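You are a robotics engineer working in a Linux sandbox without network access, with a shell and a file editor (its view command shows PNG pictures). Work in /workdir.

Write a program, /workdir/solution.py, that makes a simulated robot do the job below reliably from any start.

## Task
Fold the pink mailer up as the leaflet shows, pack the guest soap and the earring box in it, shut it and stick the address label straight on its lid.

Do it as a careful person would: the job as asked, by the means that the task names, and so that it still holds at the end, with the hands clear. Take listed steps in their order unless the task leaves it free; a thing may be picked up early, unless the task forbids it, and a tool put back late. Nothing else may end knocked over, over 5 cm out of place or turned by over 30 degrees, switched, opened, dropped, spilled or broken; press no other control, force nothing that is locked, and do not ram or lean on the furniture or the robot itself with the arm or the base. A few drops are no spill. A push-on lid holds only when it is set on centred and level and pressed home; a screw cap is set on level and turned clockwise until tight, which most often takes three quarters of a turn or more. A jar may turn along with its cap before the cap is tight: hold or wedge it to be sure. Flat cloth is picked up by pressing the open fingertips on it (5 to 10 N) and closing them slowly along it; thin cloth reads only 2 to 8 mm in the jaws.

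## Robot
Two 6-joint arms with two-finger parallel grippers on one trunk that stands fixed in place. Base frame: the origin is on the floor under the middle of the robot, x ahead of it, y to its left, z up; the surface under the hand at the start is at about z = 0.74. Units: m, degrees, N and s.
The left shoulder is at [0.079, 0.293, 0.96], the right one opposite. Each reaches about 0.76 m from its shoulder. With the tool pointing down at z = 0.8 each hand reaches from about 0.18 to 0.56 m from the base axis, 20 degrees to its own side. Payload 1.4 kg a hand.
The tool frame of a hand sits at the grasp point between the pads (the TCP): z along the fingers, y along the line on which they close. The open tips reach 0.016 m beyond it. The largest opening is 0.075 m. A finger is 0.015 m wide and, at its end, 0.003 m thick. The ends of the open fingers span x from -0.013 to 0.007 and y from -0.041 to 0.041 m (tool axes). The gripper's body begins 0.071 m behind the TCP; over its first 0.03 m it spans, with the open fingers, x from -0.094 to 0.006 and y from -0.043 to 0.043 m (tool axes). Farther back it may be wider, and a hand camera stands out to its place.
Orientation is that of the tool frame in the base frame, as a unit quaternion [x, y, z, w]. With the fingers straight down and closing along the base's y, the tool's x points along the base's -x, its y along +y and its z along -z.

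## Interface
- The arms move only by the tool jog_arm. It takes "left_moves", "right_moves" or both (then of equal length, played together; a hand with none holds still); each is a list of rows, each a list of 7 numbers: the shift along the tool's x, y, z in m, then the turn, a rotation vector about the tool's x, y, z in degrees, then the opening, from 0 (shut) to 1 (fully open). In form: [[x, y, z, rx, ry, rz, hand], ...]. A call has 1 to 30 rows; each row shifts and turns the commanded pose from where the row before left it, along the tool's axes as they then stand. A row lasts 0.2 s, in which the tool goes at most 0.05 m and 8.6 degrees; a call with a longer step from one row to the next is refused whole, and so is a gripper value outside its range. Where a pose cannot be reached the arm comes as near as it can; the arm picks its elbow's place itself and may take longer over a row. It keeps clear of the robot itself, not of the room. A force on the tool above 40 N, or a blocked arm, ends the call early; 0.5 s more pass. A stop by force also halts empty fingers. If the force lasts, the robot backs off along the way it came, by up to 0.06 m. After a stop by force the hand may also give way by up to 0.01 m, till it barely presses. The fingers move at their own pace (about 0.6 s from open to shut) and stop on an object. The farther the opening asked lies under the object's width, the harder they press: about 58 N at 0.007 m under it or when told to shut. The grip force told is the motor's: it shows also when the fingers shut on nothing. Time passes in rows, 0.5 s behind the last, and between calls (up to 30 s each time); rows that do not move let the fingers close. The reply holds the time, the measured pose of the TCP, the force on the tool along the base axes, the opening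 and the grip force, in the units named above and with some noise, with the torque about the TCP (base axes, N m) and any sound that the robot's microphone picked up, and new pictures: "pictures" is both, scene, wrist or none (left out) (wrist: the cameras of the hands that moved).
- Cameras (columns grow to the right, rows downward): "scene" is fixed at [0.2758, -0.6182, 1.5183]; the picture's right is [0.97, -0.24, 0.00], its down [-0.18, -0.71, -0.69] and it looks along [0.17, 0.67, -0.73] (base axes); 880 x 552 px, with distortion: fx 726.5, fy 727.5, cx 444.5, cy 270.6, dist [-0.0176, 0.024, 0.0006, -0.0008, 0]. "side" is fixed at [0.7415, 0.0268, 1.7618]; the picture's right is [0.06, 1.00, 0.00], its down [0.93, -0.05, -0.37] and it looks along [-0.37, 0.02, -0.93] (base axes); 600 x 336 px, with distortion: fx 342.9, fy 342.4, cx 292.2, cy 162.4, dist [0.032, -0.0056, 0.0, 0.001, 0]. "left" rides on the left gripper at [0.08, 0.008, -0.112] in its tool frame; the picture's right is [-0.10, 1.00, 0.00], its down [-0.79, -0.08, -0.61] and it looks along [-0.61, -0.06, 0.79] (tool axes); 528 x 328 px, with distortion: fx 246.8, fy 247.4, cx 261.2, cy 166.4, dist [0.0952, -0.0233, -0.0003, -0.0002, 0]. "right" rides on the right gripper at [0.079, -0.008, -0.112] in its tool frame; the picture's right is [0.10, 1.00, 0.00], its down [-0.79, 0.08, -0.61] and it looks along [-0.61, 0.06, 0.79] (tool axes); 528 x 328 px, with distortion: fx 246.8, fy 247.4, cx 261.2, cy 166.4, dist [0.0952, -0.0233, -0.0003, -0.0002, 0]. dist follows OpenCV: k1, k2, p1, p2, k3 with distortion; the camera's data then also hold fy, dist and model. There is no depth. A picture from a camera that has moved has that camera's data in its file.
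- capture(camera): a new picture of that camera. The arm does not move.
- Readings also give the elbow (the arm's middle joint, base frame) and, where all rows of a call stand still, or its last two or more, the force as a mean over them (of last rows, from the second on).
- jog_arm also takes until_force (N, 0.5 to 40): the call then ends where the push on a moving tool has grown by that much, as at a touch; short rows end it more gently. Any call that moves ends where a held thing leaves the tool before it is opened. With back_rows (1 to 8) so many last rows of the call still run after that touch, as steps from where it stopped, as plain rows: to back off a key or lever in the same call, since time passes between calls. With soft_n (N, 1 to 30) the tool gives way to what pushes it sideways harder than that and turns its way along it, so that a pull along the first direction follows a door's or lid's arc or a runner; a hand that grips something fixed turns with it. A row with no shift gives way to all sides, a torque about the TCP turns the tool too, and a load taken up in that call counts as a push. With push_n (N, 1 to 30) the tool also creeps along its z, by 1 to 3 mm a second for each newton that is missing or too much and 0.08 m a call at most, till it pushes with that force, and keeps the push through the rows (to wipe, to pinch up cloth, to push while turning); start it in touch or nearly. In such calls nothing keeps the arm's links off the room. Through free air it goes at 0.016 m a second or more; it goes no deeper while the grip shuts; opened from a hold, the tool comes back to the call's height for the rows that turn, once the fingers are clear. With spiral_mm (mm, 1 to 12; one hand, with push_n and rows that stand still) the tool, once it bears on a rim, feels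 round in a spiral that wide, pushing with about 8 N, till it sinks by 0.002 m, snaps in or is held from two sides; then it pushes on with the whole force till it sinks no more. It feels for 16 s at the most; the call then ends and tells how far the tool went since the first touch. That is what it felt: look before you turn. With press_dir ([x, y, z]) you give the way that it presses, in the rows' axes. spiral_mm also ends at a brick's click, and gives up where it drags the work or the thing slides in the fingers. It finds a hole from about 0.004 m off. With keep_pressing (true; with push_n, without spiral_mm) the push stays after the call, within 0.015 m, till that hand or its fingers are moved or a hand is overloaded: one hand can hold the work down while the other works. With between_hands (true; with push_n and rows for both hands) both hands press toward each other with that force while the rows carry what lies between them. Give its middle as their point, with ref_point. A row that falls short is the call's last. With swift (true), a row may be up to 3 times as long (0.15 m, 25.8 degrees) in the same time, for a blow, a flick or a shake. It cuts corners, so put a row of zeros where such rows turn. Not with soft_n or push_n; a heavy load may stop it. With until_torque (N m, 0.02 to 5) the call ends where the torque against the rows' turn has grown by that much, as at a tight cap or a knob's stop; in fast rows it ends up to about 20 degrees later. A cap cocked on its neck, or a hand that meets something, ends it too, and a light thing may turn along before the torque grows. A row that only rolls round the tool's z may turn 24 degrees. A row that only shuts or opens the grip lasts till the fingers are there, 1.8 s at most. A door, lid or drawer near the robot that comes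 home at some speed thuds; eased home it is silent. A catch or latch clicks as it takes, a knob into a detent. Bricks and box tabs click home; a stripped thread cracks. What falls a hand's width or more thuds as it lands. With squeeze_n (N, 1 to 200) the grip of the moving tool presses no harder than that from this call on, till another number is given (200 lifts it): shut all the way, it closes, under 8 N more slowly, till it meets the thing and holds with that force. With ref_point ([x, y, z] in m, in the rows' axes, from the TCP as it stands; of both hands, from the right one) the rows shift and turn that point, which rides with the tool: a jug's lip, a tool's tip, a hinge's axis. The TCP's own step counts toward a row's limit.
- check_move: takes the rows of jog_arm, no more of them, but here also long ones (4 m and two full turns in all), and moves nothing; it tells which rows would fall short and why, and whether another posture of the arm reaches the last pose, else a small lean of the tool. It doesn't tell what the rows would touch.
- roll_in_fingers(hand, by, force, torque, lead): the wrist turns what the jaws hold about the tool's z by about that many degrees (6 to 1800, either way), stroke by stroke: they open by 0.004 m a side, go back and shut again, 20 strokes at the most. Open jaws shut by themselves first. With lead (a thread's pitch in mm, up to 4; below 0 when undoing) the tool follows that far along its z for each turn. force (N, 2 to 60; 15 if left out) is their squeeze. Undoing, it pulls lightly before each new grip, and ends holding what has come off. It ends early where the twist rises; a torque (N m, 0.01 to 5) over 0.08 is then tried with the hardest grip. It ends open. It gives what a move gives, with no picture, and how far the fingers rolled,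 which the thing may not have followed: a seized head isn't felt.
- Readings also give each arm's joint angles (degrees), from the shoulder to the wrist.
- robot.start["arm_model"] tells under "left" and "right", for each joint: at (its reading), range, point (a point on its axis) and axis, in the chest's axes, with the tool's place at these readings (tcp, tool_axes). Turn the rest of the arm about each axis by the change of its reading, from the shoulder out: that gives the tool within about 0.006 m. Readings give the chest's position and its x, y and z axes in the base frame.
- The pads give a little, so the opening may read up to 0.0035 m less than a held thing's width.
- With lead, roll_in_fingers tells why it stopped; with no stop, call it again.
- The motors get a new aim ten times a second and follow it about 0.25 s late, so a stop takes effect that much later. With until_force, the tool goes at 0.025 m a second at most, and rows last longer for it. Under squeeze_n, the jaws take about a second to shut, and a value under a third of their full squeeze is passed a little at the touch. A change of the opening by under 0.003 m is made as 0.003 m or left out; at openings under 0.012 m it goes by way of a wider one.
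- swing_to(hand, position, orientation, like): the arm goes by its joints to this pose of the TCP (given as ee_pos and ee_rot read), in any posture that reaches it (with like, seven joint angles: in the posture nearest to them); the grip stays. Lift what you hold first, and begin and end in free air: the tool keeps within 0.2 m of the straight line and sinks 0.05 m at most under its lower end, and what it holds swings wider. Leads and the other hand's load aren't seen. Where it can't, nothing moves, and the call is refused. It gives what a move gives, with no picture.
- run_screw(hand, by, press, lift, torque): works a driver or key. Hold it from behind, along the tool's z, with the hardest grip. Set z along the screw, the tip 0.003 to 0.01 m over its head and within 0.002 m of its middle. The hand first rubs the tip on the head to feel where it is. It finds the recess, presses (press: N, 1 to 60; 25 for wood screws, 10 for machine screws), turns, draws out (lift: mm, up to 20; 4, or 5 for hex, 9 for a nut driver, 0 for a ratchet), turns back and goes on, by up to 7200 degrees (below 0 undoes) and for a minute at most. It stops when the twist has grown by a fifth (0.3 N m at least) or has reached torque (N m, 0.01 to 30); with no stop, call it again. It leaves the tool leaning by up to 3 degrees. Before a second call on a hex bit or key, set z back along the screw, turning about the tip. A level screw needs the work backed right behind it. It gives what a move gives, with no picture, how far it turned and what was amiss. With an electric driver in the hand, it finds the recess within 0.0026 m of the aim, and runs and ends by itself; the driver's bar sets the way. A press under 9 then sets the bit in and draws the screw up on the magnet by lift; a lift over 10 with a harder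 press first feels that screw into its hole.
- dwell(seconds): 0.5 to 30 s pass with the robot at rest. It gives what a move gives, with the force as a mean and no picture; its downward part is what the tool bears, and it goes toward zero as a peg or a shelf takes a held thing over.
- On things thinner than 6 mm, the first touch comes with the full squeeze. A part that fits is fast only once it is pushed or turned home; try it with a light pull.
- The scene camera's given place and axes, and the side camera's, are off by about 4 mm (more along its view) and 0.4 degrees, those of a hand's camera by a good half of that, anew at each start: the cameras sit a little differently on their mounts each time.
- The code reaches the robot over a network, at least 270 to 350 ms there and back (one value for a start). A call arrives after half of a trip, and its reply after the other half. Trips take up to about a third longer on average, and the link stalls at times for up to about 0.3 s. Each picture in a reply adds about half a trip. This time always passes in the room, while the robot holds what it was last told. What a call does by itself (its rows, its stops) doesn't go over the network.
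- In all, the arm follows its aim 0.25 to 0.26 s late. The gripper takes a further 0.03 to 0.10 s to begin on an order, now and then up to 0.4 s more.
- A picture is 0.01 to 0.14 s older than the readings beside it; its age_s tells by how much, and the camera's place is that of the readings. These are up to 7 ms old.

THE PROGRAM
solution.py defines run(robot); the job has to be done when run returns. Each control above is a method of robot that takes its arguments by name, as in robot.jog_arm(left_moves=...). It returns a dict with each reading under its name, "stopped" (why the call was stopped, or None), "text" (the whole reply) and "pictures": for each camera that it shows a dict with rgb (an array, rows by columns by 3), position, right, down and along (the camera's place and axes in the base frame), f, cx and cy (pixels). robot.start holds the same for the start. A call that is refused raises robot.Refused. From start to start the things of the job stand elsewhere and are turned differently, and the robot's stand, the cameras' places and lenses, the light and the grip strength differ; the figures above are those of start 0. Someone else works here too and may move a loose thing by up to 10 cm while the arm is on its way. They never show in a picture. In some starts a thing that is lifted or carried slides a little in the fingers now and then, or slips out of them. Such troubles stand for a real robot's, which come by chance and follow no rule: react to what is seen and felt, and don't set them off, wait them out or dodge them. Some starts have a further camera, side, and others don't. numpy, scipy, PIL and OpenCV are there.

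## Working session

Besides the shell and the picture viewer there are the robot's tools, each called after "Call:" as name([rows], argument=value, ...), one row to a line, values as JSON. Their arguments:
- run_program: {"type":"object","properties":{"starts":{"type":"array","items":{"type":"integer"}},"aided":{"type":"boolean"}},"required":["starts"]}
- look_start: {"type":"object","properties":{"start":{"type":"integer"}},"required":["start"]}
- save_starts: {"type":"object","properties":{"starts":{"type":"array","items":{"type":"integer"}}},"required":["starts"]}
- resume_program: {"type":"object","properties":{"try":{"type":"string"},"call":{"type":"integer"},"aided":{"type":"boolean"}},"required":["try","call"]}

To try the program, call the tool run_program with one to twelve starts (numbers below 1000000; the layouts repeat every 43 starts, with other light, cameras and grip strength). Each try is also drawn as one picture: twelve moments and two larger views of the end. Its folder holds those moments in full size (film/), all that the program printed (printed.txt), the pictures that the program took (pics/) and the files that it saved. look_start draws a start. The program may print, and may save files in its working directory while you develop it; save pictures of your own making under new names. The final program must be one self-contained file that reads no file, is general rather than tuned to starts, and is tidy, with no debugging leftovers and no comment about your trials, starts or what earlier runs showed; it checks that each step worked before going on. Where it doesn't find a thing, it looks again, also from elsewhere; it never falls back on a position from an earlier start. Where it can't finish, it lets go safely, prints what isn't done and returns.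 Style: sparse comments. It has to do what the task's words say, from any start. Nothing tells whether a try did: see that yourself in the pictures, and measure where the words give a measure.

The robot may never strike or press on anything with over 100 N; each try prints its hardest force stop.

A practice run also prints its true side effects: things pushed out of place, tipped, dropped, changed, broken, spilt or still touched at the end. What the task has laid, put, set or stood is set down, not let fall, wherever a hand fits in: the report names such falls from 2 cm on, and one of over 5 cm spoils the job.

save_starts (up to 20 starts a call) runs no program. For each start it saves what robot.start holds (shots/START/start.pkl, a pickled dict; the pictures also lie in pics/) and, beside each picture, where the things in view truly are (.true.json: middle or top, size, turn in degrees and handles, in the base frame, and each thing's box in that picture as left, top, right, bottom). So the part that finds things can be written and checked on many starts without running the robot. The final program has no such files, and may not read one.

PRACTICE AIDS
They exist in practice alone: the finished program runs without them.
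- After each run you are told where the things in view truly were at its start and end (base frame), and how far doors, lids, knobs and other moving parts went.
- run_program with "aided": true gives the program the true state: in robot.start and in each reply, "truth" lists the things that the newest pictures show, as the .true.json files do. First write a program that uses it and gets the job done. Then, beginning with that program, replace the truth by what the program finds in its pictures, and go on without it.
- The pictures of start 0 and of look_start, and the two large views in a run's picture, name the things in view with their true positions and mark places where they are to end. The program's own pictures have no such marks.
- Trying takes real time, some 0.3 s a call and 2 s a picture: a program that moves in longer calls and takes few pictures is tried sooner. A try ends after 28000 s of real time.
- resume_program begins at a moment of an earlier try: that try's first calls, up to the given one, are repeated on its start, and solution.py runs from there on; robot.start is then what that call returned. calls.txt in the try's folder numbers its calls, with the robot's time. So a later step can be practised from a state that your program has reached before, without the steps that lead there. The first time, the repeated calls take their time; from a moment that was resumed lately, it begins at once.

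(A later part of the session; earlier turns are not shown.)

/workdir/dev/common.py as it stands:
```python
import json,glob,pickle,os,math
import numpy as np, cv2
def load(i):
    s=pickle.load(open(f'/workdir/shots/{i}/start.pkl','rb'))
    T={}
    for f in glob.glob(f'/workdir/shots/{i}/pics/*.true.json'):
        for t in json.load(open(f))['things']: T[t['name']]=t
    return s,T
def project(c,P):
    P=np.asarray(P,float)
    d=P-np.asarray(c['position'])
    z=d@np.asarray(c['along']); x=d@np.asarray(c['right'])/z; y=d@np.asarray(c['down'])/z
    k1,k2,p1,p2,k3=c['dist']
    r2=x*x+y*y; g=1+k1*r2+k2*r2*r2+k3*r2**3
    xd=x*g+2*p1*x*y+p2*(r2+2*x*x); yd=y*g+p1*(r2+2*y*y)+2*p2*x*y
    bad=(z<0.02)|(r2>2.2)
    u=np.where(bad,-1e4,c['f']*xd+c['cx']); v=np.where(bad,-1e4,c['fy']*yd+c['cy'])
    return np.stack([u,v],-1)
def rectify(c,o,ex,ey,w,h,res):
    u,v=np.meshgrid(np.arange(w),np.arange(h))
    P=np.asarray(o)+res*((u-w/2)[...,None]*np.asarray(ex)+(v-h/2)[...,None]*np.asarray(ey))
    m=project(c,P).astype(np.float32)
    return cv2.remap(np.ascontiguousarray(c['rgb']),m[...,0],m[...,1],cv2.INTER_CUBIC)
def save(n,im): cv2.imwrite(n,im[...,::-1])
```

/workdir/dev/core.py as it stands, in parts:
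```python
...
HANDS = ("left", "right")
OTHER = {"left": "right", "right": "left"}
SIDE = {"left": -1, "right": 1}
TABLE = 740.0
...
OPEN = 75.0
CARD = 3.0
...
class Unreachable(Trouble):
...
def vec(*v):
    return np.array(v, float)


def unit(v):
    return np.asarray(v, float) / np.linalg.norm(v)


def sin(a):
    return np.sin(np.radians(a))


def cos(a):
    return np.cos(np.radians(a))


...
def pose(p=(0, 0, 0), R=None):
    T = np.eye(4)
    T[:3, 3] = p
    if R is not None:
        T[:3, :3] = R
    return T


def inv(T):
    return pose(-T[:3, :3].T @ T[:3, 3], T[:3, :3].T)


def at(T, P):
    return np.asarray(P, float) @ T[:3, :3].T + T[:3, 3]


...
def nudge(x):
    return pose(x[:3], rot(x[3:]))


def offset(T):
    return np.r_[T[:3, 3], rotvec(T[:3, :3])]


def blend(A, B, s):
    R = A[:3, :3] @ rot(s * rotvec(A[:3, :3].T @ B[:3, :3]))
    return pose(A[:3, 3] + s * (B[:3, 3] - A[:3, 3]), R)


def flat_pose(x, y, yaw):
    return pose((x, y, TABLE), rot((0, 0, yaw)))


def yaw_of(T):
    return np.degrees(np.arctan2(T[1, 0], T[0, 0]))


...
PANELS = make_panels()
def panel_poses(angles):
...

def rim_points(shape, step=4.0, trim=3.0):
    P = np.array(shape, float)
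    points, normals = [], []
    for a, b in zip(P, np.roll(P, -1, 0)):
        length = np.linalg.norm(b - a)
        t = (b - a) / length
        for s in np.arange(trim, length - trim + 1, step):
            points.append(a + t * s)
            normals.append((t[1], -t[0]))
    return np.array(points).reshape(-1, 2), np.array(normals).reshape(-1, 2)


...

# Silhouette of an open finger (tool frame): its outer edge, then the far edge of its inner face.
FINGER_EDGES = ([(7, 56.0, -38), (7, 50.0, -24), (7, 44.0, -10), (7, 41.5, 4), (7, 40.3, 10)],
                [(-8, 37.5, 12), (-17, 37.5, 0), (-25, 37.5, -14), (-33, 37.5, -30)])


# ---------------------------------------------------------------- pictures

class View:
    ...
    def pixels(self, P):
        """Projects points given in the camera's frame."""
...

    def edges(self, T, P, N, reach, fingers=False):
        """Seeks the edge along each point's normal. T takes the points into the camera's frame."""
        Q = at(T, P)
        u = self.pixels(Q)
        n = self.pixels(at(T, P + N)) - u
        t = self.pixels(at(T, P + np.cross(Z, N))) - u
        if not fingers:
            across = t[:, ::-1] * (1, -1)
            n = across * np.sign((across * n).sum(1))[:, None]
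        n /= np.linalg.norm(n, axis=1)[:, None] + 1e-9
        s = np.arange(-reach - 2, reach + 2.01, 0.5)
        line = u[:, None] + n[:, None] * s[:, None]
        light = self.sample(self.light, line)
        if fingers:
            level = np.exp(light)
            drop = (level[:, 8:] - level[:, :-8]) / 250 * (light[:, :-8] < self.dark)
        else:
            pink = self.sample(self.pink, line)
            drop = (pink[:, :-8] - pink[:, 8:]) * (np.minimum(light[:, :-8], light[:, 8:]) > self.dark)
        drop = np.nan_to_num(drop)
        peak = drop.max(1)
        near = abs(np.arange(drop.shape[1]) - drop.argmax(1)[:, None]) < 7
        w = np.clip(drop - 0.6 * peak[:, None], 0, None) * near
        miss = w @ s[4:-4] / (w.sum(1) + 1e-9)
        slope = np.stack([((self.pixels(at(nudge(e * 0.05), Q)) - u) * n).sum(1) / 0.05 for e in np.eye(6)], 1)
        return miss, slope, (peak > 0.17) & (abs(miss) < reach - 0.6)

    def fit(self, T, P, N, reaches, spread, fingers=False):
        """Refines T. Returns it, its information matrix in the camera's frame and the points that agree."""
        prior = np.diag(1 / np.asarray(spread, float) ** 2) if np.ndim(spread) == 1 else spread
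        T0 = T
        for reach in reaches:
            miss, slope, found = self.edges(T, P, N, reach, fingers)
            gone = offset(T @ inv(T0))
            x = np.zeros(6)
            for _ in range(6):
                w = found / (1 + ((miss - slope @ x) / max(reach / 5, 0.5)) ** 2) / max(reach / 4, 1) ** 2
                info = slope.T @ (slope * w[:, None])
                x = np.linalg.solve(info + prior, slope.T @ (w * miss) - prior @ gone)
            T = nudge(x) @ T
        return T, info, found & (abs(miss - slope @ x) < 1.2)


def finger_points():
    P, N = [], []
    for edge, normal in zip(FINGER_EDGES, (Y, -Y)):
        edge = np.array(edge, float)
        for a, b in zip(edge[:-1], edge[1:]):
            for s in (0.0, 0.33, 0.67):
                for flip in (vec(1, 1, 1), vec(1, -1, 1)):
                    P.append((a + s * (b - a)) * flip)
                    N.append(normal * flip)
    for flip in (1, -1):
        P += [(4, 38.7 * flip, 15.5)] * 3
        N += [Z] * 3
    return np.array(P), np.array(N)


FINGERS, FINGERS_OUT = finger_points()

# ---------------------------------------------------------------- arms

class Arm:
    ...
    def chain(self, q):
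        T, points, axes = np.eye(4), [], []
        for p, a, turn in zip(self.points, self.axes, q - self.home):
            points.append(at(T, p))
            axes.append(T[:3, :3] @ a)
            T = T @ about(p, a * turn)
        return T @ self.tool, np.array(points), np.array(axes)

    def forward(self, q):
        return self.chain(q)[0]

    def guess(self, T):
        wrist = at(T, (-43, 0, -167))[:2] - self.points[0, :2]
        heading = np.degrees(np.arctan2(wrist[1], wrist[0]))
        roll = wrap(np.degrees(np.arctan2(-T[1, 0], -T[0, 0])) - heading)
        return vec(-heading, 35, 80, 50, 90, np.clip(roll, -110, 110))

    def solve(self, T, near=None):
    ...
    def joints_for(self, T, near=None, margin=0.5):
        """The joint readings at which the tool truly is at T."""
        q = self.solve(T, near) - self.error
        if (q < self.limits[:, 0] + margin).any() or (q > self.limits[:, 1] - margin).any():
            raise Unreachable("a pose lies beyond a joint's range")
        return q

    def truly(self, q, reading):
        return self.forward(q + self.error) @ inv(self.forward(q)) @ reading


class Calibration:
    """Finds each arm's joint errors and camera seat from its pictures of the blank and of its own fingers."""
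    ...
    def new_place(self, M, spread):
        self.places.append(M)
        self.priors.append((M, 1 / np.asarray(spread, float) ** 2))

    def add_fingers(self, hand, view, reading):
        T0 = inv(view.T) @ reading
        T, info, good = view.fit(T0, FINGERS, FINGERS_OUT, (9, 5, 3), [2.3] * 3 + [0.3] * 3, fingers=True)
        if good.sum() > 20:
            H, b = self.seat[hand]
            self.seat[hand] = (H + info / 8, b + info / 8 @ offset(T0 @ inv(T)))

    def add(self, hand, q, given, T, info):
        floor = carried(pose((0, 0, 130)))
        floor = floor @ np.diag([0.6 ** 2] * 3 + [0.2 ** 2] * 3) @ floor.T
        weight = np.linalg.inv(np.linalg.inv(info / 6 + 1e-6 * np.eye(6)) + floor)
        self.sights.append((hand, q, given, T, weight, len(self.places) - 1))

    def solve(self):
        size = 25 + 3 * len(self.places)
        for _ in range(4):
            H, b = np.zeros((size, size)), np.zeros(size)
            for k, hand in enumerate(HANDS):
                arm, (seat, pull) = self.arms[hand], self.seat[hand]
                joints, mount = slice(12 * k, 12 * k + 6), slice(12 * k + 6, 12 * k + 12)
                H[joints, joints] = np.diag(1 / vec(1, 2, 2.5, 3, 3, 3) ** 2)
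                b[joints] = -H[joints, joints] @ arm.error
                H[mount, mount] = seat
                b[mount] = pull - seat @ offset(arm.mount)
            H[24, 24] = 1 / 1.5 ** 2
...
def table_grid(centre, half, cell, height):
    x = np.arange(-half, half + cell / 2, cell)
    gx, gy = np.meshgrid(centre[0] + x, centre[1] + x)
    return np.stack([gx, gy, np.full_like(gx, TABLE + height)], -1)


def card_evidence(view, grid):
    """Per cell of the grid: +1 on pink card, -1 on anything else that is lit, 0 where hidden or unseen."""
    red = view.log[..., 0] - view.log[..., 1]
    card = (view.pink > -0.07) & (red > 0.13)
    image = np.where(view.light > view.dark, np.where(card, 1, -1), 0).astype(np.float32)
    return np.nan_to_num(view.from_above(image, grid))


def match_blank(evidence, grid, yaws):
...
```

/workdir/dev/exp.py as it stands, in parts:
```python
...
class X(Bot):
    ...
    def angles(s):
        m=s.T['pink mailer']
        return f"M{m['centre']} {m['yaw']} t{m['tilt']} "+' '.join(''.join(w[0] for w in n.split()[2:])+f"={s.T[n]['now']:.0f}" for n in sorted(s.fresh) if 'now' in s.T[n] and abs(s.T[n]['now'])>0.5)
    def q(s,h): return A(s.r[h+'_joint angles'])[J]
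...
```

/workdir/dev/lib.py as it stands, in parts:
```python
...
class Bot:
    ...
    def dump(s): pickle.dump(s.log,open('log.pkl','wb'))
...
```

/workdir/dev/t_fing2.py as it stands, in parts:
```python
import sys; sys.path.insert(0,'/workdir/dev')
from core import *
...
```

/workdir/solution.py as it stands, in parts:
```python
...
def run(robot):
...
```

View /workdir/out/a.png

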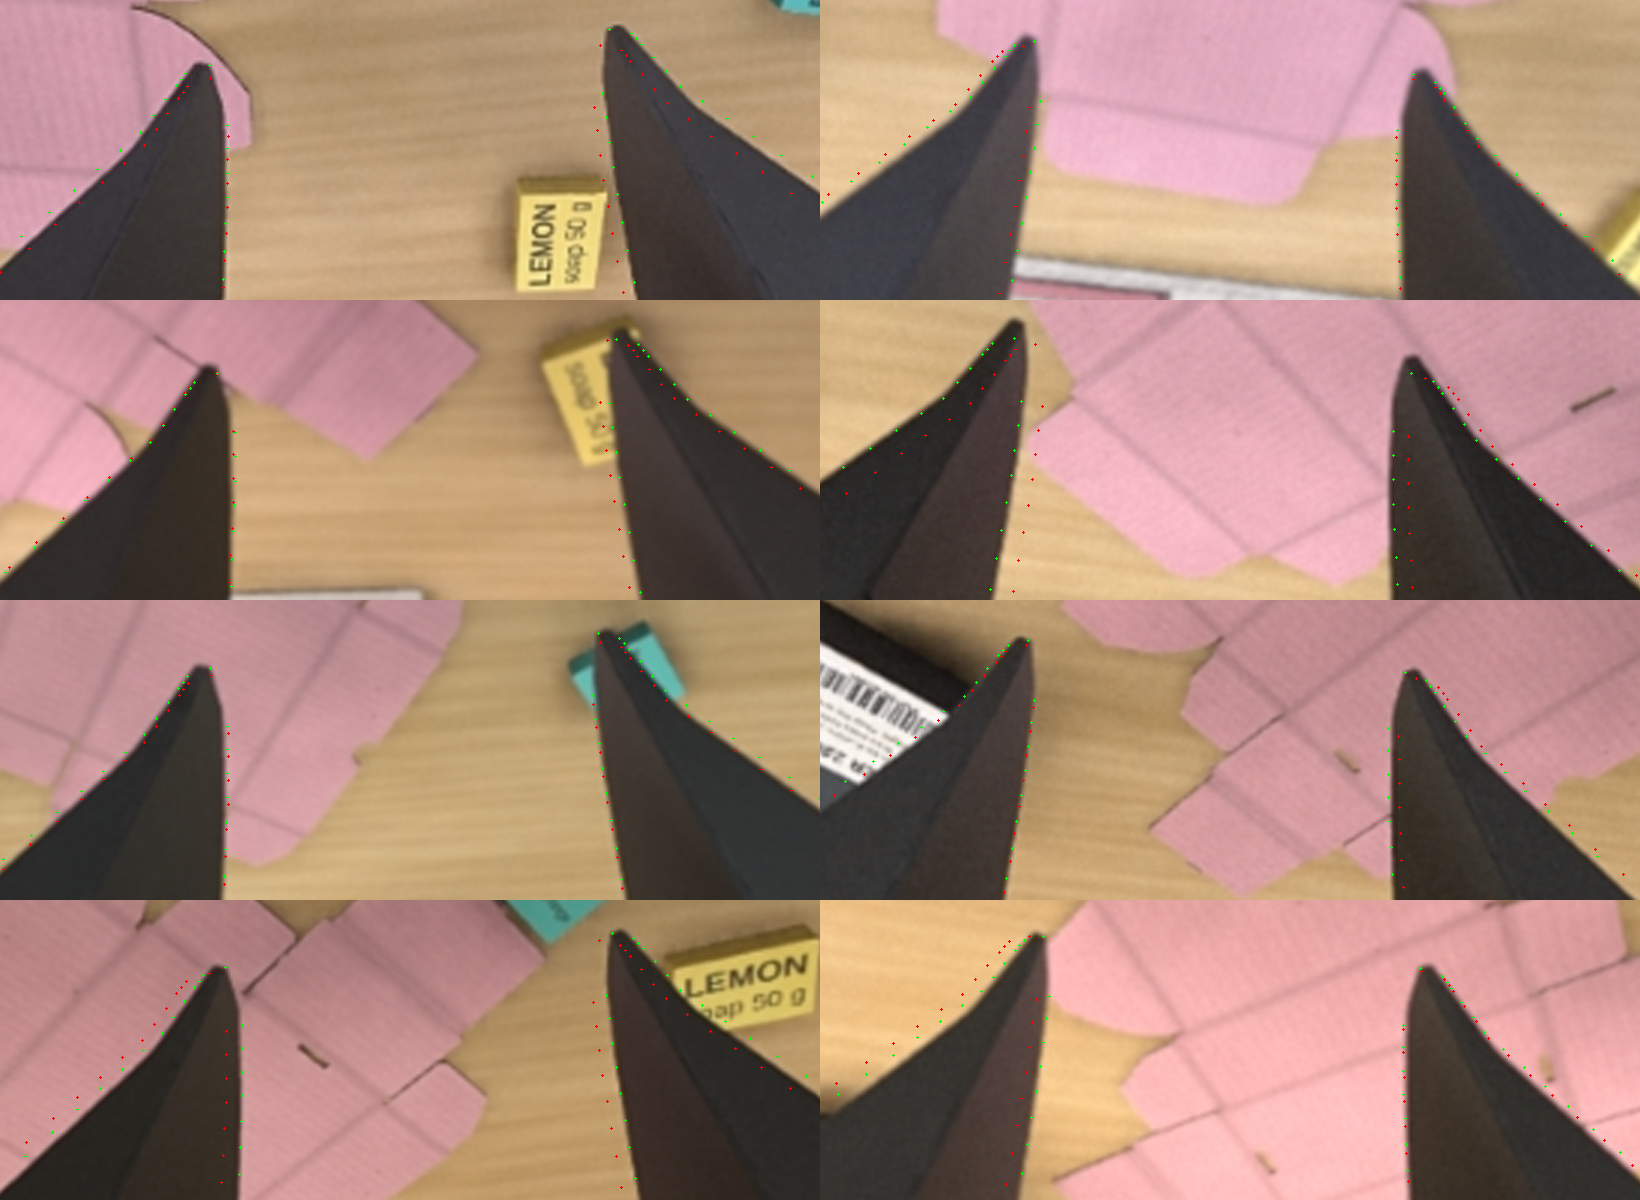

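```bash
cd /workdir; python - <<'E'
s=open('dev/core.py').read()
a=s.index("    def edges(self"); b=s.index("        s = np.arange(-reach - 2")
s=s[:a]+'''    def edges(self, T, rim, reach, fingers=False):
        """Seeks the edge across each rim point (place, tangent, outward). T leads to the camera's frame."""
        Q = at(T, rim[:, 0])
        u = self.pixels(Q)
        n = (self.pixels(at(T, rim[:, 0] + rim[:, 1])) - u)[:, ::-1] * (1, -1)
        n *= np.sign(((self.pixels(at(T, rim[:, 0] + rim[:, 2])) - u) * n).sum(1))[:, None]
        n /= np.linalg.norm(n, axis=1)[:, None] + 1e-9
'''+s[b:]
s=s.replace("def fit(self, T, P, N, reaches","def fit(self, T, rim, reaches").replace("self.edges(T, P, N, reach, fingers)","self.edges(T, rim, reach, fingers)")
s=s.replace("view.fit(T0, FINGERS, FINGERS_OUT,","view.fit(T0, FINGERS,")
a=s.index("def finger_points"); b=s.index("# ---------------------------------------------------------------- arms")
s=s[:a]+'''def finger_rim():
    rim = []
    for edge, outward in zip(FINGER_EDGES, (Y, -Y)):
        edge = np.array(edge, float)
        for a, b in zip(edge[:-1], edge[1:]):
            rim += [(a + s * (b - a), unit(b - a), outward) for s in (0.2, 0.5, 0.8)]
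    rim = np.array(rim + [(FINGER_END, Y, Z)] * 3)
    return np.concatenate([rim, rim * (1, -1, 1)])


FINGERS = finger_rim()


'''+s[b:]
s=s.replace('''(-33, 37.5, -30)])
''','''(-33, 37.5, -30)])
FINGER_END = (4, 38.7, 15.5)
''')
a=s.index("def rim_points"); b=s.index("# Silhouette of an open finger")
s=s[:a]+'''def panel_rim(shape, step=4.0, trim=3.0):
    P = np.c_[shape, np.full(len(shape), CARD)]
    rim = []
    for a, b in zip(P, np.roll(P, -1, 0)):
        t = unit(b - a)
        rim += [(a + t * s, t, np.cross(t, Z)) for s in np.arange(trim, np.linalg.norm(b - a) - trim + 1, step)]
    return np.array(rim)


def blank_outline():
    shapes = [np.array(panel[3], np.float32) for panel in PANELS.values()]
    rim, owner = [], []
    for name, panel in PANELS.items():
        for point in panel_rim(panel[3]):
            if all(cv2.pointPolygonTest(s, tuple((point[0] + 5 * point[2])[:2]), False) < 0 for s in shapes):
                rim.append(point)
                owner.append(name)
    return np.array(rim), np.array(owner)


OUTLINE, OWNER = blank_outline()

'''+s[b:]
open('dev/core.py','w').write(s)
E
cat > dev/t_fing.py <<'E'
import sys; sys.path.insert(0,'/workdir/dev')
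from core import *
import core,common,time
np.set_printoptions(suppress=True,precision=1,linewidth=200)
def reading(r,h): return pose(1000*np.array(r[h+'_ee_pos']),Rotation.from_quat(r[h+'_ee_rot']).as_matrix())
V=[]
for i in range(46):
    s,T=common.load(i)
    for h in HANDS: v=View(s['pictures'][h]); V.append((v,inv(v.T)@reading(s,h)))
E=[np.array(e,float) for e in FINGER_EDGES]; END=np.array(FINGER_END,float)
def mk(p):
    a,b=E[0].copy(),E[1].copy(); a[:,1]+=p[:5]; b[:,0]+=p[5:9]; core.FINGER_EDGES=(a,b); core.FINGER_END=END+[0,0,p[9]]; return finger_rim()
p=np.zeros(10)
for it in range(6):
    rim=mk(p); H=np.eye(10)*1e-2; g=np.zeros(10); O=[];R=[]
    for v,T0 in V:
        T1,info,good=v.fit(T0,rim,(9,5,3),[2.3]*3+[.3]*3,True)
        miss,sl,f=v.edges(T1,rim,4,True); w=f/(1+(miss/0.7)**2)
        u=v.pixels(at(T1,rim[:,0])); n=(v.pixels(at(T1,rim[:,0]+rim[:,1]))-u)[:,::-1]*(1,-1); n*=np.sign(((v.pixels(at(T1,rim[:,0]+rim[:,2]))-u)*n).sum(1))[:,None]; n/=np.linalg.norm(n,axis=1)[:,None]
        Jp=np.stack([((v.pixels(at(T1,mk(p+e*.1)[:,0]))-u)*n).sum(1)*10 for e in np.eye(10)],1)
        Pr=np.diag(1/np.array([2.3]*3+[.3]*3)**2); A=sl.T@(sl*w[:,None])+Pr; B=sl.T@(Jp*w[:,None]); r=sl.T@(w*miss)-Pr@offset(T1@inv(T0))
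        H+=Jp.T@(Jp*w[:,None])-B.T@np.linalg.solve(A,B); g+=Jp.T@(w*miss)-B.T@np.linalg.solve(A,r)
        O.append(np.r_[offset(T0@inv(T1)),(inv(T0)@T1@[0,0,16,1])[:3]-[0,0,16],good.sum()]); R.append(np.where(f,miss,np.nan))
    p+=np.linalg.solve(H,g); O=np.array(O)
for k in (0,1): print(O[k::2].mean(0),O[k::2].std(0))
print(np.nanmean(R,0)[:24],np.nanstd(R,0)[:24]); mk(p); print(np.round(core.FINGER_EDGES[0],1).tolist(),np.round(core.FINGER_EDGES[1],1).tolist(),core.FINGER_END)
E
python dev/t_fing.py
```

```text
[ 0.  -0.4  0.8  0.  -0.   0.1  0.2  0.  -0.9 46.3] [1.4 1.7 2.8 0.1 0.1 0.1 2.6 1.6 2.1 2.5]
[-0.1 -0.4  0.3  0.   0.  -0.  -0.2 -0.  -0.5 45.8] [1.5 1.1 2.5 0.1 0.1 0.1 1.7 1.7 2.1 2.8]
[-0.   0.1  0.1  0.1 -0.1 -0.2  0.3  0.1 -0.  -0.   0.   0.1  0.1  0.1  0.1  0.   0.   0.   0.  -0.  -0.1 -0.1 -0.1 -0.1] [0.2 0.2 0.1 0.2 0.2 0.2 0.1 0.1 0.2 0.2 0.2 0.2 0.2 0.2 0.2 0.3 0.3 0.2 0.4 0.3 0.4 0.5 0.5 0.5]
[[7.0, 55.3, -38.0], [7.0, 49.3, -24.0], [7.0, 43.9, -10.0], [7.0, 41.7, 4.0], [7.0, 40.5, 10.0]] [[-7.8, 37.5, 12.0], [-18.2, 37.5, 0.0], [-27.0, 37.5, -14.0], [-37.5, 37.5, -30.0]] [ 4.  38.7 18.5]
```

```bash
cd /workdir; python - <<'E'
s=open('dev/core.py').read()
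a=s.index("FINGER_EDGES = ("); b=s.index("# ---------------------------------------------------------------- pictures")
s=s[:a]+'''FINGER_EDGES = ([(7, 55.3, -38), (7, 49.3, -24), (7, 43.9, -10), (7, 41.7, 4), (7, 40.5, 10)],
                [(-7.8, 37.5, 12), (-18.2, 37.5, 0), (-27, 37.5, -14), (-37.5, 37.5, -30)])
FINGER_END = (5.4, 38.7, 16)
TIP = vec(-1, 0, 16)


'''+s[b:]
s+='''

# ---------------------------------------------------------------- moving

def facing(point, body):
    """Tool axes with the fingers along point and the gripper's body, opposite its camera, toward body."""
    z = unit(point)
    x = unit(z * (z @ body) - body)
    return np.c_[x, np.cross(z, x), z]


def leaning(*tilts):
    """The fingers' direction: down, tilted by each (direction, angle)."""
    return unit(sum((np.asarray(d) * sin(a) / cos(a) for d, a in tilts), -Z))


def finger_tip(R, side, gap, x=-1.0):
    """The end of the inner face of the finger that lies toward side."""
    return vec(x, np.sign(R[:, 1] @ side) * gap / 2, 16)


def placed(M, p, R, tip=TIP):
    return M @ pose(np.asarray(p, float) - R @ tip, R)


class Rig:
    def __init__(self, robot):
        self.robot = robot
        self.reply = robot.start
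        axes = Rotation.from_matrix(np.array(self.reply["chest axes"]).T).as_matrix()
        chest = pose(1000 * np.array(self.reply["chest position"]), axes)
        self.arms = {h: Arm(self.reply["arm_model"][h], chest) for h in HANDS}
        self.aim = {h: self.reading(h) for h in HANDS}
        self.gap = {h: OPEN for h in HANDS}
        self.pressing = set()
        self.short = False

    def reading(self, hand):
        return pose(1000 * np.array(self.reply[hand + "_ee_pos"]),
                    Rotation.from_quat(self.reply[hand + "_ee_rot"]).as_matrix())

    def joints(self, hand):
        return np.array(self.reply[hand + "_joint angles"], float)[Arm.JOINTS]

    def width(self, hand):
        return 1000 * self.reply[hand + "_width"]

    def tool(self, hand):
        return self.arms[hand].truly(self.joints(hand), self.reading(hand))

    def command(self, hand, T):
        arm = self.arms[hand]
        return arm.forward(arm.joints_for(T, self.joints(hand)))

    def reaches(self, hand, *poses):
        try:
            return all(self.arms[hand].joints_for(T, margin=3) is not None for T in poses)
        except Unreachable:
            return False

    def shifted(self, hand, d):
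        return pose(d) @ self.aim[hand]

    def play(self, paths, gaps=None, rest=0, pictures="none", **options):
        """Runs rows of commanded poses. Returns why they were stopped, or None."""
        gaps = gaps or {}
        paths = {h: list(paths.get(h) or [self.aim[h]]) for h in HANDS if h in paths or h in gaps}
        count = max(len(p) for p in [*paths.values(), *map(np.atleast_1d, gaps.values())]) + rest
        pad = lambda items: list(items) + [items[-1]] * (count - len(items))
        paths = {h: pad(p) for h, p in paths.items()}
        gaps = {h: pad(np.atleast_1d(gaps.get(h, self.gap[h]))) for h in paths}
        self.pressing -= set(paths)
        for first in range(0, count, 30):
            part = {h: [self.aim[h]] + p[first:first + 30] for h, p in paths.items()}
            rows = {}
            for h, p in part.items():
                steps = [offset(inv(a) @ b) / (1000, 1000, 1000, 1, 1, 1) for a, b in zip(p, p[1:])]
                rows[h + "_moves"] = [[*map(float, s), float(np.clip(g / OPEN, 0, 1))]
                                      for s, g in zip(steps, gaps[h][first:])]
            shown = pictures if first + 30 >= count else "none"
            self.reply = self.robot.jog_arm(**rows, pictures=shown, **options)
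            stopped = self.reply["stopped"]
            short = [str(v) for k, v in self.reply.items() if "out of reach" in k]
            row = re.search(r"row (\\d+)", stopped or "".join(short))
            row = min(int(row.group(1)), count - first, 30) if row else min(count - first, 30)
            for h, p in part.items():
                self.gap[h] = gaps[h][first + row - 1]
                self.aim[h] = p[row]
                if stopped or short:
                    a, b = p[row - 1], p[row]
                    d = b[:3, 3] - a[:3, 3]
                    s = (self.reading(h)[:3, 3] - a[:3, 3]) @ d / max(d @ d, 1e-6)
                    self.aim[h] = pose(a[:3, 3] + s * d, blend(a, b, np.clip(s, 0, 1))[:3, :3])
            if stopped and "row's line" not in stopped:
                self.aim = {h: self.reading(h) for h in HANDS}
                self.pressing.clear()
            if stopped or short:
                return stopped or "short: " + short[0]
        return None

    def line(self, hand, commands, step=35.0, turn=8.0, start=None):
        path, last = [], self.aim[hand] if start is None else start
        for T in commands:
            d = offset(inv(last) @ T)
            n = max(1, int(np.ceil(max(np.linalg.norm(d[:3]) / step, np.linalg.norm(d[3:]) / turn) - 1e-6)))
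            path += [blend(last, T, (i + 1) / n) for i in range(n)]
            last = T
        return path

    def route(self, hand, poses, step=35.0, turn=8.0, start=None):
        return self.line(hand, [self.command(hand, T) for T in poses], step, turn, start)

    def move(self, hand, poses, gap=None, step=35.0, **options):
        return self.play({hand: self.route(hand, poses, step)}, None if gap is None else {hand: gap}, **options)

    def swing(self, hand, T, start=None):
        """Rows to T on which the tool goes straight and the wrist rolls the way that its range allows."""
        arm = self.arms[hand]
        start = self.aim[hand] if start is None else start
        a, b = arm.solve(start, self.joints(hand)), arm.joints_for(T)
        end = arm.forward(b)
        for n in range(1, 80):
            d = offset(inv(start) @ end)
            if n < max(np.linalg.norm(d[:3]) / 45, np.linalg.norm(d[3:]) / 8.3):
                continue
            path = [start] + [arm.forward(a + (b - a) * (i + 1) / n) for i in range(n)]
            for i, P in enumerate(path[1:]):
                P[2, 3] = max(P[2, 3], start[2, 3] + (end[2, 3] - start[2, 3]) * (i + 1) / n - 3)
            steps = np.array([offset(inv(p) @ q) for p, q in zip(path, path[1:])])
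            if np.linalg.norm(steps[:, :3], axis=1).max() < 48 and np.linalg.norm(steps[:, 3:], axis=1).max() < 8.5:
                return path[1:]
        raise Unreachable("no way to a pose")

    def travel(self, hand, poses, height, step=30.0):
        """Rows up to a clear height, across, and down through the poses."""
        rise = height - at(self.tool(hand), TIP)[2]
        path = self.line(hand, [self.shifted(hand, Z * rise)], step) if rise > 5 else []
        above = pose(Z * max(0, height - at(poses[0], TIP)[2])) @ poses[0]
        path += self.swing(hand, above, path[-1] if path else None)
        rest = poses if above[2, 3] > poses[0][2, 3] + 1 else poses[1:]
        return path + self.route(hand, rest, step, start=path[-1])

    def press(self, hand, force, keep=True):
        down = self.reading(hand)[:3, :3].T @ -Z
        before = self.reading(hand)[2, 3]
        stopped = self.play({hand: []}, rest=4, push_n=force, press_dir=[float(v) for v in down], keep_pressing=keep)
        self.aim[hand] = pose(Z * (self.reading(hand)[2, 3] - before)) @ self.aim[hand]
        self.pressing.add(hand)
        return stopped

    def view(self, camera):
        picture = self.reply.get("pictures", {}).get(camera)
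        return View(picture if picture is not None else self.robot.capture(camera=camera)["pictures"][camera])

    def camera(self, hand, view):
        return self.arms[hand].truly(self.joints(hand), view.T) @ self.arms[hand].mount
'''
open('dev/core.py','w').write(s)
E
cat > dev/harness.py <<'E'
"dev only: logging proxy, offline stand-in, clearance model"
import sys,os,time,pickle,glob,traceback; sys.path.insert(0,'/workdir/dev')
from core import *
import common
np.set_printoptions(suppress=True,precision=1,linewidth=220)
AB={'front wall':'front','back wall':'back','lid':'lid','tuck flap':'tuck'}
for h in HANDS:
    for a,b in (('front ear','front ear'),('back ear','back ear'),('lid wing','wing'),('outer wall','wall'),('wall top','top'),('inner wall','inner')): AB[f'{h} {a}']=f'{h} {b}'
short=lambda n:''.join(w[0] for w in n.split()).upper() if ' ' in n else n[0].upper()
def startno():
    m=re.search(r'start(\d+)',os.getcwd()); return int(m.group(1)) if m else 20
def truth_of(r):
    A={};M=None;O={}
    for t in r.get('truth') or []:
        n=t['name']
        if n=='pink mailer': M=t
        elif n.startswith('pink mailer ') and 'now' in t: A[AB.get(n[12:],n[12:])]=t['now']
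        else: O[n]=t
    return M,A,O
def capsules(arm,q,gap):
    T,P,ax=arm.chain(q); C=[]; g=gap/2
    t=lambda *p:at(T,p)
    for s in (1,-1):
        C+=[('tip',t(-1,s*(g+2),12),t(-8,s*(g+4),-12),4),('finger',t(-8,s*(g+5),-15),t(-15,s*(g+10),-62),13),('finger',t(-18,s*(g+4),-15),t(-62,s*(g+8),-66),10)]
        C+=[('body',t(-16,s*24,-93),t(-72,s*24,-93),24)]
    C+=[('cam',t(80,0,-112),t(88,0,-124),20),('stalk',t(0,0,-125),t(80,0,-122),8),('motor',t(-43,0,-115),P[5],33),('j5',P[5],P[4],36),('j4',P[4],P[3],38),('fore',P[3],P[2],36),('upper',P[2],P[1],40)]
    return C
def segd(a,b,c,d):
    s=np.linspace(0,1,12)[:,None]; P=a+(b-a)*s; e=d-c; u=np.clip((P-c)@e/(e@e+1e-9),0,1); return np.linalg.norm(P-c-u[:,None]*e,axis=1).min()
def clearance(arms,q,gap):
    L,R=[capsules(arms[h],q[h],gap[h]) for h in HANDS]
    return min((round(segd(a[1],a[2],b[1],b[2])-a[3]-b[3]),a[0],b[0]) for a in L for b in R)
class Proxy:
    def __init__(s,robot,n0=0):
        s.rb=robot; s.start=robot.start; s.Refused=robot.Refused; s.n=n0; s.log=[]; s.f=open('log.txt','w'); s.job=None; s.t0=time.time(); s.M=None; s.A={}; s.last=robot.start; s.states={}
        s.log.append(dict(robot.start,n=n0,tag='start',M=None))
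    def say(s,*a): print(*a,file=s.f,flush=True)
    def __getattr__(s,name):
        def call(**k):
            s.snap()
            r=getattr(s.rb,name)(**k); s.n+=1; s.note(name,r,k); return r
        return call
    def snap(s):
        j=s.job
        if j is not None:
            try: s.states[s.n]=pickle.dumps({k:v for k,v in j.__dict__.items() if k not in('robot','reply')})
            except Exception as e: pass
    def note(s,name,r,k):
        st=[f for f in traceback.extract_stack() if not f.filename.endswith('harness.py') and f.name not in('play','move','<module>','run','<lambda>','view','_run_code','_run_module_code','run_path','_run_module_as_main')]
        tag=f'{st[-1].name}:{st[-1].lineno}' if st else ''
        if 'left_ee_pos' in r: s.last=r
        M,A,O=truth_of(r); s.A.update(A); j=s.job; out=[f"{s.n} {s.last['clock']:.0f}s {tag}"]; Mj=getattr(j,'M',None)
        if j is not None and Mj is not None and name!='capture':
            keep=j.reply; j.reply=s.last
            for h in HANDS:
                if h+'_moves' in k or name!='jog_arm':
                    out.append(f"{h[0]}{at(inv(Mj)@j.tool(h),TIP)} F{np.round(Mj[:3,:3].T@np.array(s.last[h+'_contact_force'])).astype(int)} w{j.width(h):.1f}")
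            j.reply=keep
        if M is not None and Mj is not None:
            d=inv(Mj)@flat_pose(1000*M['centre'][0],1000*M['centre'][1],M['yaw']); out.append(f"M({d[0,3]:.0f},{d[1,3]:.0f},{yaw_of(d):.0f}"+(f",t{M['tilt']})" if M['tilt'] else ')'))
        out.append(' '.join(f"{short(n)}={v:.0f}" for n,v in sorted(A.items()) if abs(v)>0.7))
        if r.get('stopped'): out.append('STOP '+r['stopped'][11:75])
        for key,v in r.items():
            if 'reach' in key or 'sound' in key or 'heard' in key or 'microphone' in key: out.append(f'!! {key[:22]}: {str(v)[:90]}')
        s.say(*out); s.log.append(dict({**s.last,'pictures':{}},**r,n=s.n,tag=tag,M=Mj,wall=time.time()-s.t0,kw=k,A=dict(s.A)))
    def close(s):
        s.snap(); s.say('wall',round(time.time()-s.t0)); pickle.dump(s.log,open('log.pkl','wb')); pickle.dump(s.states,open('states.pkl','wb'))
def runjob(robot,cls,script,resume=None):
    p=Proxy(robot,resume[1] if resume else 0)
    if resume:
        j=cls.__new__(cls); j.__dict__.update(pickle.loads(pickle.load(open(f'/workdir/runs/{resume[0]}/states.pkl','rb'))[resume[1]])); j.robot=p; j.reply=robot.start
        if 'left_ee_pos' not in j.reply: j.reply=p.last=[e for e in pickle.load(open(f'/workdir/runs/{resume[0]}/log.pkl','rb')) if e['n']==resume[1]][0]
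    else: j=cls(p)
    p.job=j
    try: script(j)
    except Exception:
        p.say(traceback.format_exc()[-900:])
        if isinstance(robot,Fake): traceback.print_exc()
    p.close()
class Fake:
    "arms follow the rows exactly; reports reach and arm-arm clearance"
    class Refused(Exception): pass
    def __init__(s,start,resume=None):
        st,T=common.load(start); s.start=dict(st); s.pics=st['pictures']; rig=Rig(s); s.arms=rig.arms; s.T=dict(rig.aim); s.n=0
        if resume:
            s.start=dict([e for e in pickle.load(open(f'/workdir/runs/{resume[0]}/log.pkl','rb')) if e['n']==resume[1]][0]); s.n=resume[1]
            S=pickle.loads(pickle.load(open(f'/workdir/runs/{resume[0]}/states.pkl','rb'))[resume[1]]); s.T=dict(S['aim']); s.arms=S['arms']
        s.r={k:v for k,v in s.start.items() if k.startswith(HANDS) and 'reach' not in k}; s.r.update(clock=0,pictures={},stopped=None); s.trace=[]
    def jog_arm(s,**k):
        r=dict(s.r); s.n+=1; n=max(len(k.get(h+'_moves',[])) for h in HANDS); q={h:np.array(r[h+'_joint angles'])[Arm.JOINTS] for h in HANDS}; worst=(999,); assert 0<n<=30
        for i in range(n):
            for h in HANDS:
                if h+'_moves' not in k: continue
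                row=np.array(k[h+'_moves'][i]); assert np.linalg.norm(row[:3])<=0.05 and (np.linalg.norm(row[3:6])<=8.6),row
                s.T[h]=s.T[h]@nudge(row[:6]*[1000,1000,1000,1,1,1]); r[h+'_width']=row[6]*0.075
                try: q[h]=s.arms[h].joints_for(s.T[h],q[h],-0.3) if not s.arms[h].error.any() else s.arms[h].solve(s.T[h],q[h])
                except Unreachable: print('SHORT',s.n,i,h,q[h])
            gap={h:r[h+'_width']*1000 for h in HANDS}; worst=min(worst,clearance(s.arms,q,gap)+(i,)); s.trace.append((s.n,dict(q),gap))
        if worst[0]<60: print('call',s.n,'clearance',worst)
        for h in HANDS: r[h+'_joint angles']=np.insert(q[h],2,0); r[h+'_ee_pos']=s.T[h][:3,3]/1000; r[h+'_ee_rot']=Rotation.from_matrix(s.T[h][:3,:3]).as_quat()
        r['clock']+=0.2*n+0.9; s.r=r; return r
    def capture(s,camera): return {'pictures':{camera:s.pics.get(camera,s.pics['scene'])}}
    def dwell(s,seconds): return s.r
E
cat > dev/dry.py <<'E'
import sys,os; sys.path.insert(0,'/workdir/dev'); sys.path.insert(0,'/workdir')
os.makedirs('/tmp/dry',exist_ok=True); os.chdir('/tmp/dry')
import solution, harness
f=harness.Fake(int(sys.argv[1]) if len(sys.argv)>1 else 20,getattr(solution,'RES',None)); solution.run(f); print('calls',f.n,'sim time',round(f.r['clock']))
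E
python - <<'E'
import sys; sys.path.insert(0,'/workdir/dev')
from harness import *
f=Fake(20)
L=pickle.load(open('/workdir/runs/017_start20/log.pkl','rb'))
for e in L[5:11]: print(e['n'],clearance(f.arms,{h:np.array(e[h+'_joint angles'])[Arm.JOINTS] for h in HANDS},{h:e[h+'_width']*1000 for h in HANDS}))
for i in (0,1,2,5,12,20,33):
    s,T=common.load(i); t=time.time(); v=View(s['pictures']['scene']); g=table_grid((430,0),400,8,3); sc,M=match_blank(card_evidence(v,g),g,range(0,360,6)); t1=time.time()-t
    T1,info,good=v.fit(inv(v.T)@M,OUTLINE,(12,7,4,3),[30]*3+[2]*3); M=v.T@T1
    print(i,round(sc,2),M[:3,3],yaw_of(M).round(1),T['pink mailer']['centre'],T['pink mailer']['yaw'],good.sum(),len(good),round(t1,2),round(time.time()-t,2))
E
```

```text
6 (28, 'finger', 'cam')
7 (28, 'finger', 'cam')
8 (8, 'body', 'cam')
9 (-1, 'body', 'cam')
10 (-1, 'body', 'cam')
11 (-2, 'body', 'cam')
0 0.84 [376.7 -59.4 746.1] -69.3 [0.386, -0.06, 0.741] -70.0 326 377 0.05 0.06
1 0.77 [286.3 -23.4 744.6] -101.3 [0.285, -0.017, 0.741] -102.0 278 377 0.05 0.06
2 0.81 [338.9  97.3 733.9] -134.7 [0.342, 0.098, 0.741] -135.0 303 377 0.05 0.06
5 0.82 [338.9 147.3 737.4] -44.4 [0.338, 0.148, 0.741] -45.0 320 377 0.05 0.06
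12 0.85 [407.7  -1.1 736.6] -177.3 [0.398, -0.013, 0.741] -177.0 290 377 0.05 0.06
20 0.9 [431.6  45.4 747.7] -85.7 [0.438, 0.045, 0.741] -86.0 364 377 0.05 0.06
33 0.87 [456.4 -13.  742.2] -108.1 [0.454, -0.019, 0.741] -108.0 352 377 0.05 0.05
```

```bash
cd /workdir; cat > dev/job.py <<'E'
from core import *


def flat_rim(angles):
    T = panel_poses(angles)
    return OUTLINE[[T[name][2, 2] > 0.9999 for name in OWNER]]


class Job(Rig):
    def __init__(self, robot):
        super().__init__(robot)
        self.calibration = Calibration(self.arms)
        self.angles = {}
        self.M = None

    def find_blank(self):
        view = self.view("scene")
        grid = table_grid((430, 0), 400, 8, CARD)
        _, M = match_blank(card_evidence(view, grid), grid, range(0, 360, 6))
        T, _, _ = view.fit(inv(view.T) @ M, OUTLINE, (12, 7, 4, 3), [30] * 3 + [2] * 3)
        M = view.T @ T
        ray = M[:3, 3] - view.T[:3, 3]
        self.M = flat_pose(*(M[:3, 3] + ray * (TABLE - M[2, 3]) / ray[2] / 2)[:2], yaw_of(M))
        self.calibration.new_place(self.M, (7, 7, 0.6))

    def sight(self, hand, rough=False):
        """Adds a hand's picture of the flat parts of the blank to the calibration."""
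        view = self.view(hand)
        given = view.T
        if self.width(hand) > OPEN - 1:
            self.calibration.add_fingers(hand, view, self.reading(hand))
        view.T, M, rim = self.camera(hand, view), self.M, flat_rim(self.angles)
        if rough:
            grid = table_grid(M[:2, 3], 330, 5, CARD)
            _, M = match_blank(card_evidence(view, grid), grid, yaw_of(M) + np.arange(-12, 13, 3))
        reaches = (22, 14, 8, 5, 3, 3) if rough else (12, 7, 4, 3)
        T, info, good = view.fit(inv(view.T) @ M, rim, reaches, [25] * 3 + [5] * 3)
        self.robot.say('  sight', hand, good.sum(), offset(inv(self.M) @ view.T @ T))
        if good.sum() > 40:
            self.calibration.add(hand, self.joints(hand), given, T, info)

    def calibrate(self):
        for k, (p, lean, body) in enumerate((
                ((170, -40, 170), [], (-0.8, 0.6)),
                ((175, 70, 110), [(-X, 15)], (-1, -0.4)),
                ((120, -110, 110), [(-X, 30)], (0, 1)),
                ((175, -20, 100), [(Y, 30)], (-1, 0.1)))):
            paths = {}
            for h, s in SIDE.items():
                flip = vec(s, 1, 1)
                R = facing(leaning(*lean) * flip, vec(*body, 0) * flip)
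                paths[h] = self.travel(h, [placed(self.M, p * flip, R)], TABLE + 100)
            self.play(paths, rest=1, pictures="wrist")
            for h in HANDS:
                self.sight(h, rough=k == 0)
            self.M = self.calibration.solve()
        self.robot.say('  cal', *[f'{a.error} {offset(a.mount)}' for a in self.arms.values()], np.array(self.calibration.misfit), self.M[:3, 3])

    def pin_path(self, hand, p, height=90):
        s = SIDE[hand]
        R = facing(leaning((-s * X, 35), (Y, 10)), -s * X)
        return self.travel(hand, [placed(self.M, (*p, 7), R)], TABLE + height, step=25)

    def overfold(self, hand, name, along, length, body, pin, push=24, tilt=15, side_tilt=0, gap=36.0, force=20):
        _, point, axis, _ = PANELS[name]
        inward = np.cross(axis, Z)
        hinge = vec(*point, 0) + along * abs(axis)
        R = facing(leaning((inward, tilt), (body, side_tilt)), body)
        tip = finger_tip(R, -inward, gap)
        spot = lambda u, z: placed(self.M, hinge - u * inward + z * Z, R, tip)
        polar = lambda a, r: spot(r * cos(a), CARD / 2 + r * sin(a))
        other = OTHER[hand]
        paths = {hand: self.travel(hand, [spot(length + 7, 70)], TABLE + 90)}
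        if pin is not None:
            paths[other] = self.pin_path(other, pin)
        self.play(paths, {hand: gap, **({other: 0} if pin is not None else {})})
        if pin is not None:
            self.press(other, force)
        self.move(hand, [spot(length + 7, 8)], step=25, rest=1, pictures="wrist")
        self.calibration.new_place(self.M, (5, 5, 2))
        self.sight(hand)
        self.M = self.calibration.solve()
        self.move(hand, [spot(length + 7, -10)], step=3, until_force=7)
        d = self.M[:3, :3] @ inward
        go = lambda a, z: self.shifted(hand, a * d + z * Z)
        path = [go(push * s, -1) for s in (0.25, 0.5, 0.75, 1, 1, 1)] + [go(push, 1), go(push, 3)]
        path += [go(push + length * (1 - cos(a)), 3 + length * sin(a)) for a in range(5, 41, 5)]
        r = 0.68 * length
        path += self.route(hand, [polar(65, 0.75 * length), polar(80, r), polar(92, r)], 12, start=path[-1])
        self.play({hand: path}, pictures="wrist")
        self.move(hand, [polar(a, r) for a in range(104, 165, 12)])
        self.move(hand, [polar(190, r)], step=3, until_force=8, pictures="wrist")
        self.move(hand, [polar(a, r) for a in range(160, 60, -15)] + [polar(65, length + 25)], step=15, pictures="wrist")
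        self.angles[name] = 90

    def fold_ear(self, hand, gap=36.0, z=34, shut=4.0):
        s = SIDE[hand]
        R = facing(leaning((-s * X, 30)), -s * X)
        tip = finger_tip(R, Y, gap, -8)
        spot = lambda x, y, h=z, tip=tip: placed(self.M, (s * (90 + x), y - 51.5, h), R, tip)
        self.play({hand: self.travel(hand, [spot(32, -22)], TABLE + 90)}, {hand: gap}, pictures="wrist")
        self.move(hand, [spot(32, 0), spot(27, 15), spot(16, 25), spot(0, 30), spot(-15, 28), spot(-26, 22)], step=10, pictures="wrist")
        self.move(hand, [spot(-26, 1.5, tip=vec(-8, 0, 16))], shut, step=2, rest=2, pictures="wrist")
        self.move(hand, [spot(-26, 22)], gap, step=2)
        self.move(hand, [spot(-15, 28), spot(0, 30), spot(12, 30), spot(20, 30, 90)], step=12, pictures="wrist")
E
cat > solution.py <<'E'
import sys; sys.path.insert(0,'/workdir/dev')
from harness import *
from job import *
RES=None
def script(j):
    k=startno()//43; push=(24,18,30)[k%3]; tilt=(15,10)[k//3%2]; st=(0,20)[k//6%2]
    j.robot.say('variant',push,tilt,st)
    j.find_blank(); j.calibrate()
    j.overfold('left','left back ear',76,49,Y,(70,80),push,tilt,st)
    j.overfold('right','right back ear',76,49,Y,(-45,120),push,tilt,st)
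    j.overfold('left','front',-45,60.5,X,(15,135),push,tilt,20)
    j.fold_ear('left')
def run(robot): runjob(robot,Job,script,RES)
E
python dev/dry.py; grep -v sight /tmp/dry/log.txt | cut -c1-150 | tail -5
```

```text
calls 1 sim time 2
    if _ > 1:
       ^^^^^
ValueError: The truth value of an array with more than one element is ambiguous. Use a.any() or a.all()

wall 0Traceback (most recent call last):
  File "/workdir/dev/harness.py", line 75, in runjob
    try: script(j)
         ~~~~~~^^^
  File "/workdir/solution.py", line 8, in script
    j.find_blank(); j.calibrate()
                    ~~~~~~~~~~~^^
  File "/workdir/dev/job.py", line 56, in calibrate
    self.M = self.calibration.solve()
             ~~~~~~~~~~~~~~~~~~~~~~^^
  File "/workdir/dev/core.py", line 377, in solve
    if _ > 1:
       ^^^^^
ValueError: The truth value of an array with more than one element is ambiguous. Use a.any() or a.all()
```

```bash
cd /workdir; python - <<'E'
s=open('dev/core.py').read()
s=s.replace("        for _ in range(4):\n            H, b = np.zeros((size","        for turn_no in range(4):\n            H, b = np.zeros((size").replace("if _ > 1:","if turn_no > 1:")
open('dev/core.py','w').write(s)
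s=open('dev/harness.py').read()
s=s.replace("    p.job=j\n","    p.job=j\n    if isinstance(robot,Fake): cls.sight=lambda *a,**k:None\n")
open('dev/harness.py','w').write(s)
E
python dev/dry.py; grep -v sight /tmp/dry/log.txt | cut -c1-150 | tail -5
```

```text
calls 1 sim time 2
  File "/workdir/dev/core.py", line 310, in solve
    raise Unreachable("a pose is out of reach")
core.Unreachable: a pose is out of reach

wall 0Traceback (most recent call last):
  File "/workdir/dev/harness.py", line 76, in runjob
    try: script(j)
         ~~~~~~^^^
  File "/workdir/solution.py", line 8, in script
    j.find_blank(); j.calibrate()
                    ~~~~~~~~~~~^^
  File "/workdir/dev/job.py", line 52, in calibrate
    paths[h] = self.travel(h, [placed(self.M, p * flip, R)], TABLE + 100)
               ~~~~~~~~~~~^^^^^^^^^^^^^^^^^^^^^^^^^^^^^^^^^^^^^^^^^^^^^^^
  File "/workdir/dev/core.py", line 560, in travel
    path += self.swing(hand, above, path[-1] if path else None)
            ~~~~~~~~~~^^^^^^^^^^^^^^^^^^^^^^^^^^^^^^^^^^^^^^^^^
  File "/workdir/dev/core.py", line 541, in swing
    a, b = arm.solve(start, self.joints(hand)), arm.joints_for(T)
                                                ~~~~~~~~~~~~~~^^^
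  File "/workdir/dev/core.py", line 314, in joints_for
    q = self.solve(T, near) - self.error
        ~~~~~~~~~~^^^^^^^^^
  File "/workdir/dev/core.py", line 310, in solve
    raise Unreachable("a pose is out of reach")
core.Unreachable: a pose is out of reach
```

```bash
cd /workdir; python - <<'E'
import sys; sys.path.insert(0,'/workdir/dev')
from harness import *
f=Fake(20); a=f.arms['left']
print('range of tip radius from J1 axis (60,300), body side sideways')
for lean in (-25,-15,0,15,30,45,60,75):
    row=[]
    for z in (0,40,80,120,160,220):
        ok=[]
        for r in range(100,800,10):
            R=facing(leaning((X,lean)),-Y); T=placed(np.eye(4),(60+r,300,TABLE+z),R)
            try: a.joints_for(T,margin=2); ok.append(r)
            except Unreachable: pass
        row.append((ok[0],ok[-1]) if ok else None)
    print(lean,row)
E
```

```text
range of tip radius from J1 axis (60,300), body side sideways
-25 [(100, 400), (100, 380), (100, 360), (100, 320), (100, 260), None]
-15 [(100, 460), (100, 450), (100, 430), (100, 400), (100, 360), None]
0 [(100, 530), (100, 520), (100, 520), (100, 500), (100, 480), (110, 420)]
15 [(170, 600), (140, 590), (100, 580), (100, 570), (100, 560), (100, 530)]
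30 [(240, 660), (230, 660), (180, 650), (100, 640), (100, 630), (110, 610)]
45 [(290, 710), (290, 710), (280, 710), (100, 700), (120, 700), (140, 680)]
60 [(100, 740), (100, 750), (100, 750), (100, 750), (100, 750), (160, 740)]
75 [(100, 750), (100, 760), (100, 770), (100, 780), (100, 780), (170, 770)]
```

```bash
cd /workdir; python - <<'E'
import sys; sys.path.insert(0,'/workdir/dev')
from harness import *
f=Fake(20)
M=flat_pose(435,45,-86)
for h,s in SIDE.items():
    a=f.arms[h]; flip=vec(s,1,1); R=facing(leaning((-X,15))*flip,vec(-1,-.4,0)*flip); T=placed(M,vec(175,70,110)*flip,R)
    print(T, a.guess(T))
    try: print(a.solve(T))
    except Exception as e: print(e)
E
```

```text
[[  0.3   0.9   0.  492.7]
 [  0.9  -0.3  -0.3 229.5]
 [ -0.2   0.1  -1.  865.2]
 [  0.    0.    0.    1. ]] [   9.1   35.    80.    50.    90.  -100.1]
[  9.3  35.4  83.3  57.8  75.4 -98.8]
[[   0.4   -0.9   -0.   517.8]
 [  -0.9   -0.4    0.3 -129.7]
 [  -0.2   -0.1   -1.   865.2]
 [   0.     0.     0.     1. ]] [-20.4  35.   80.   50.   90.   96.8]
a pose is out of reach
```

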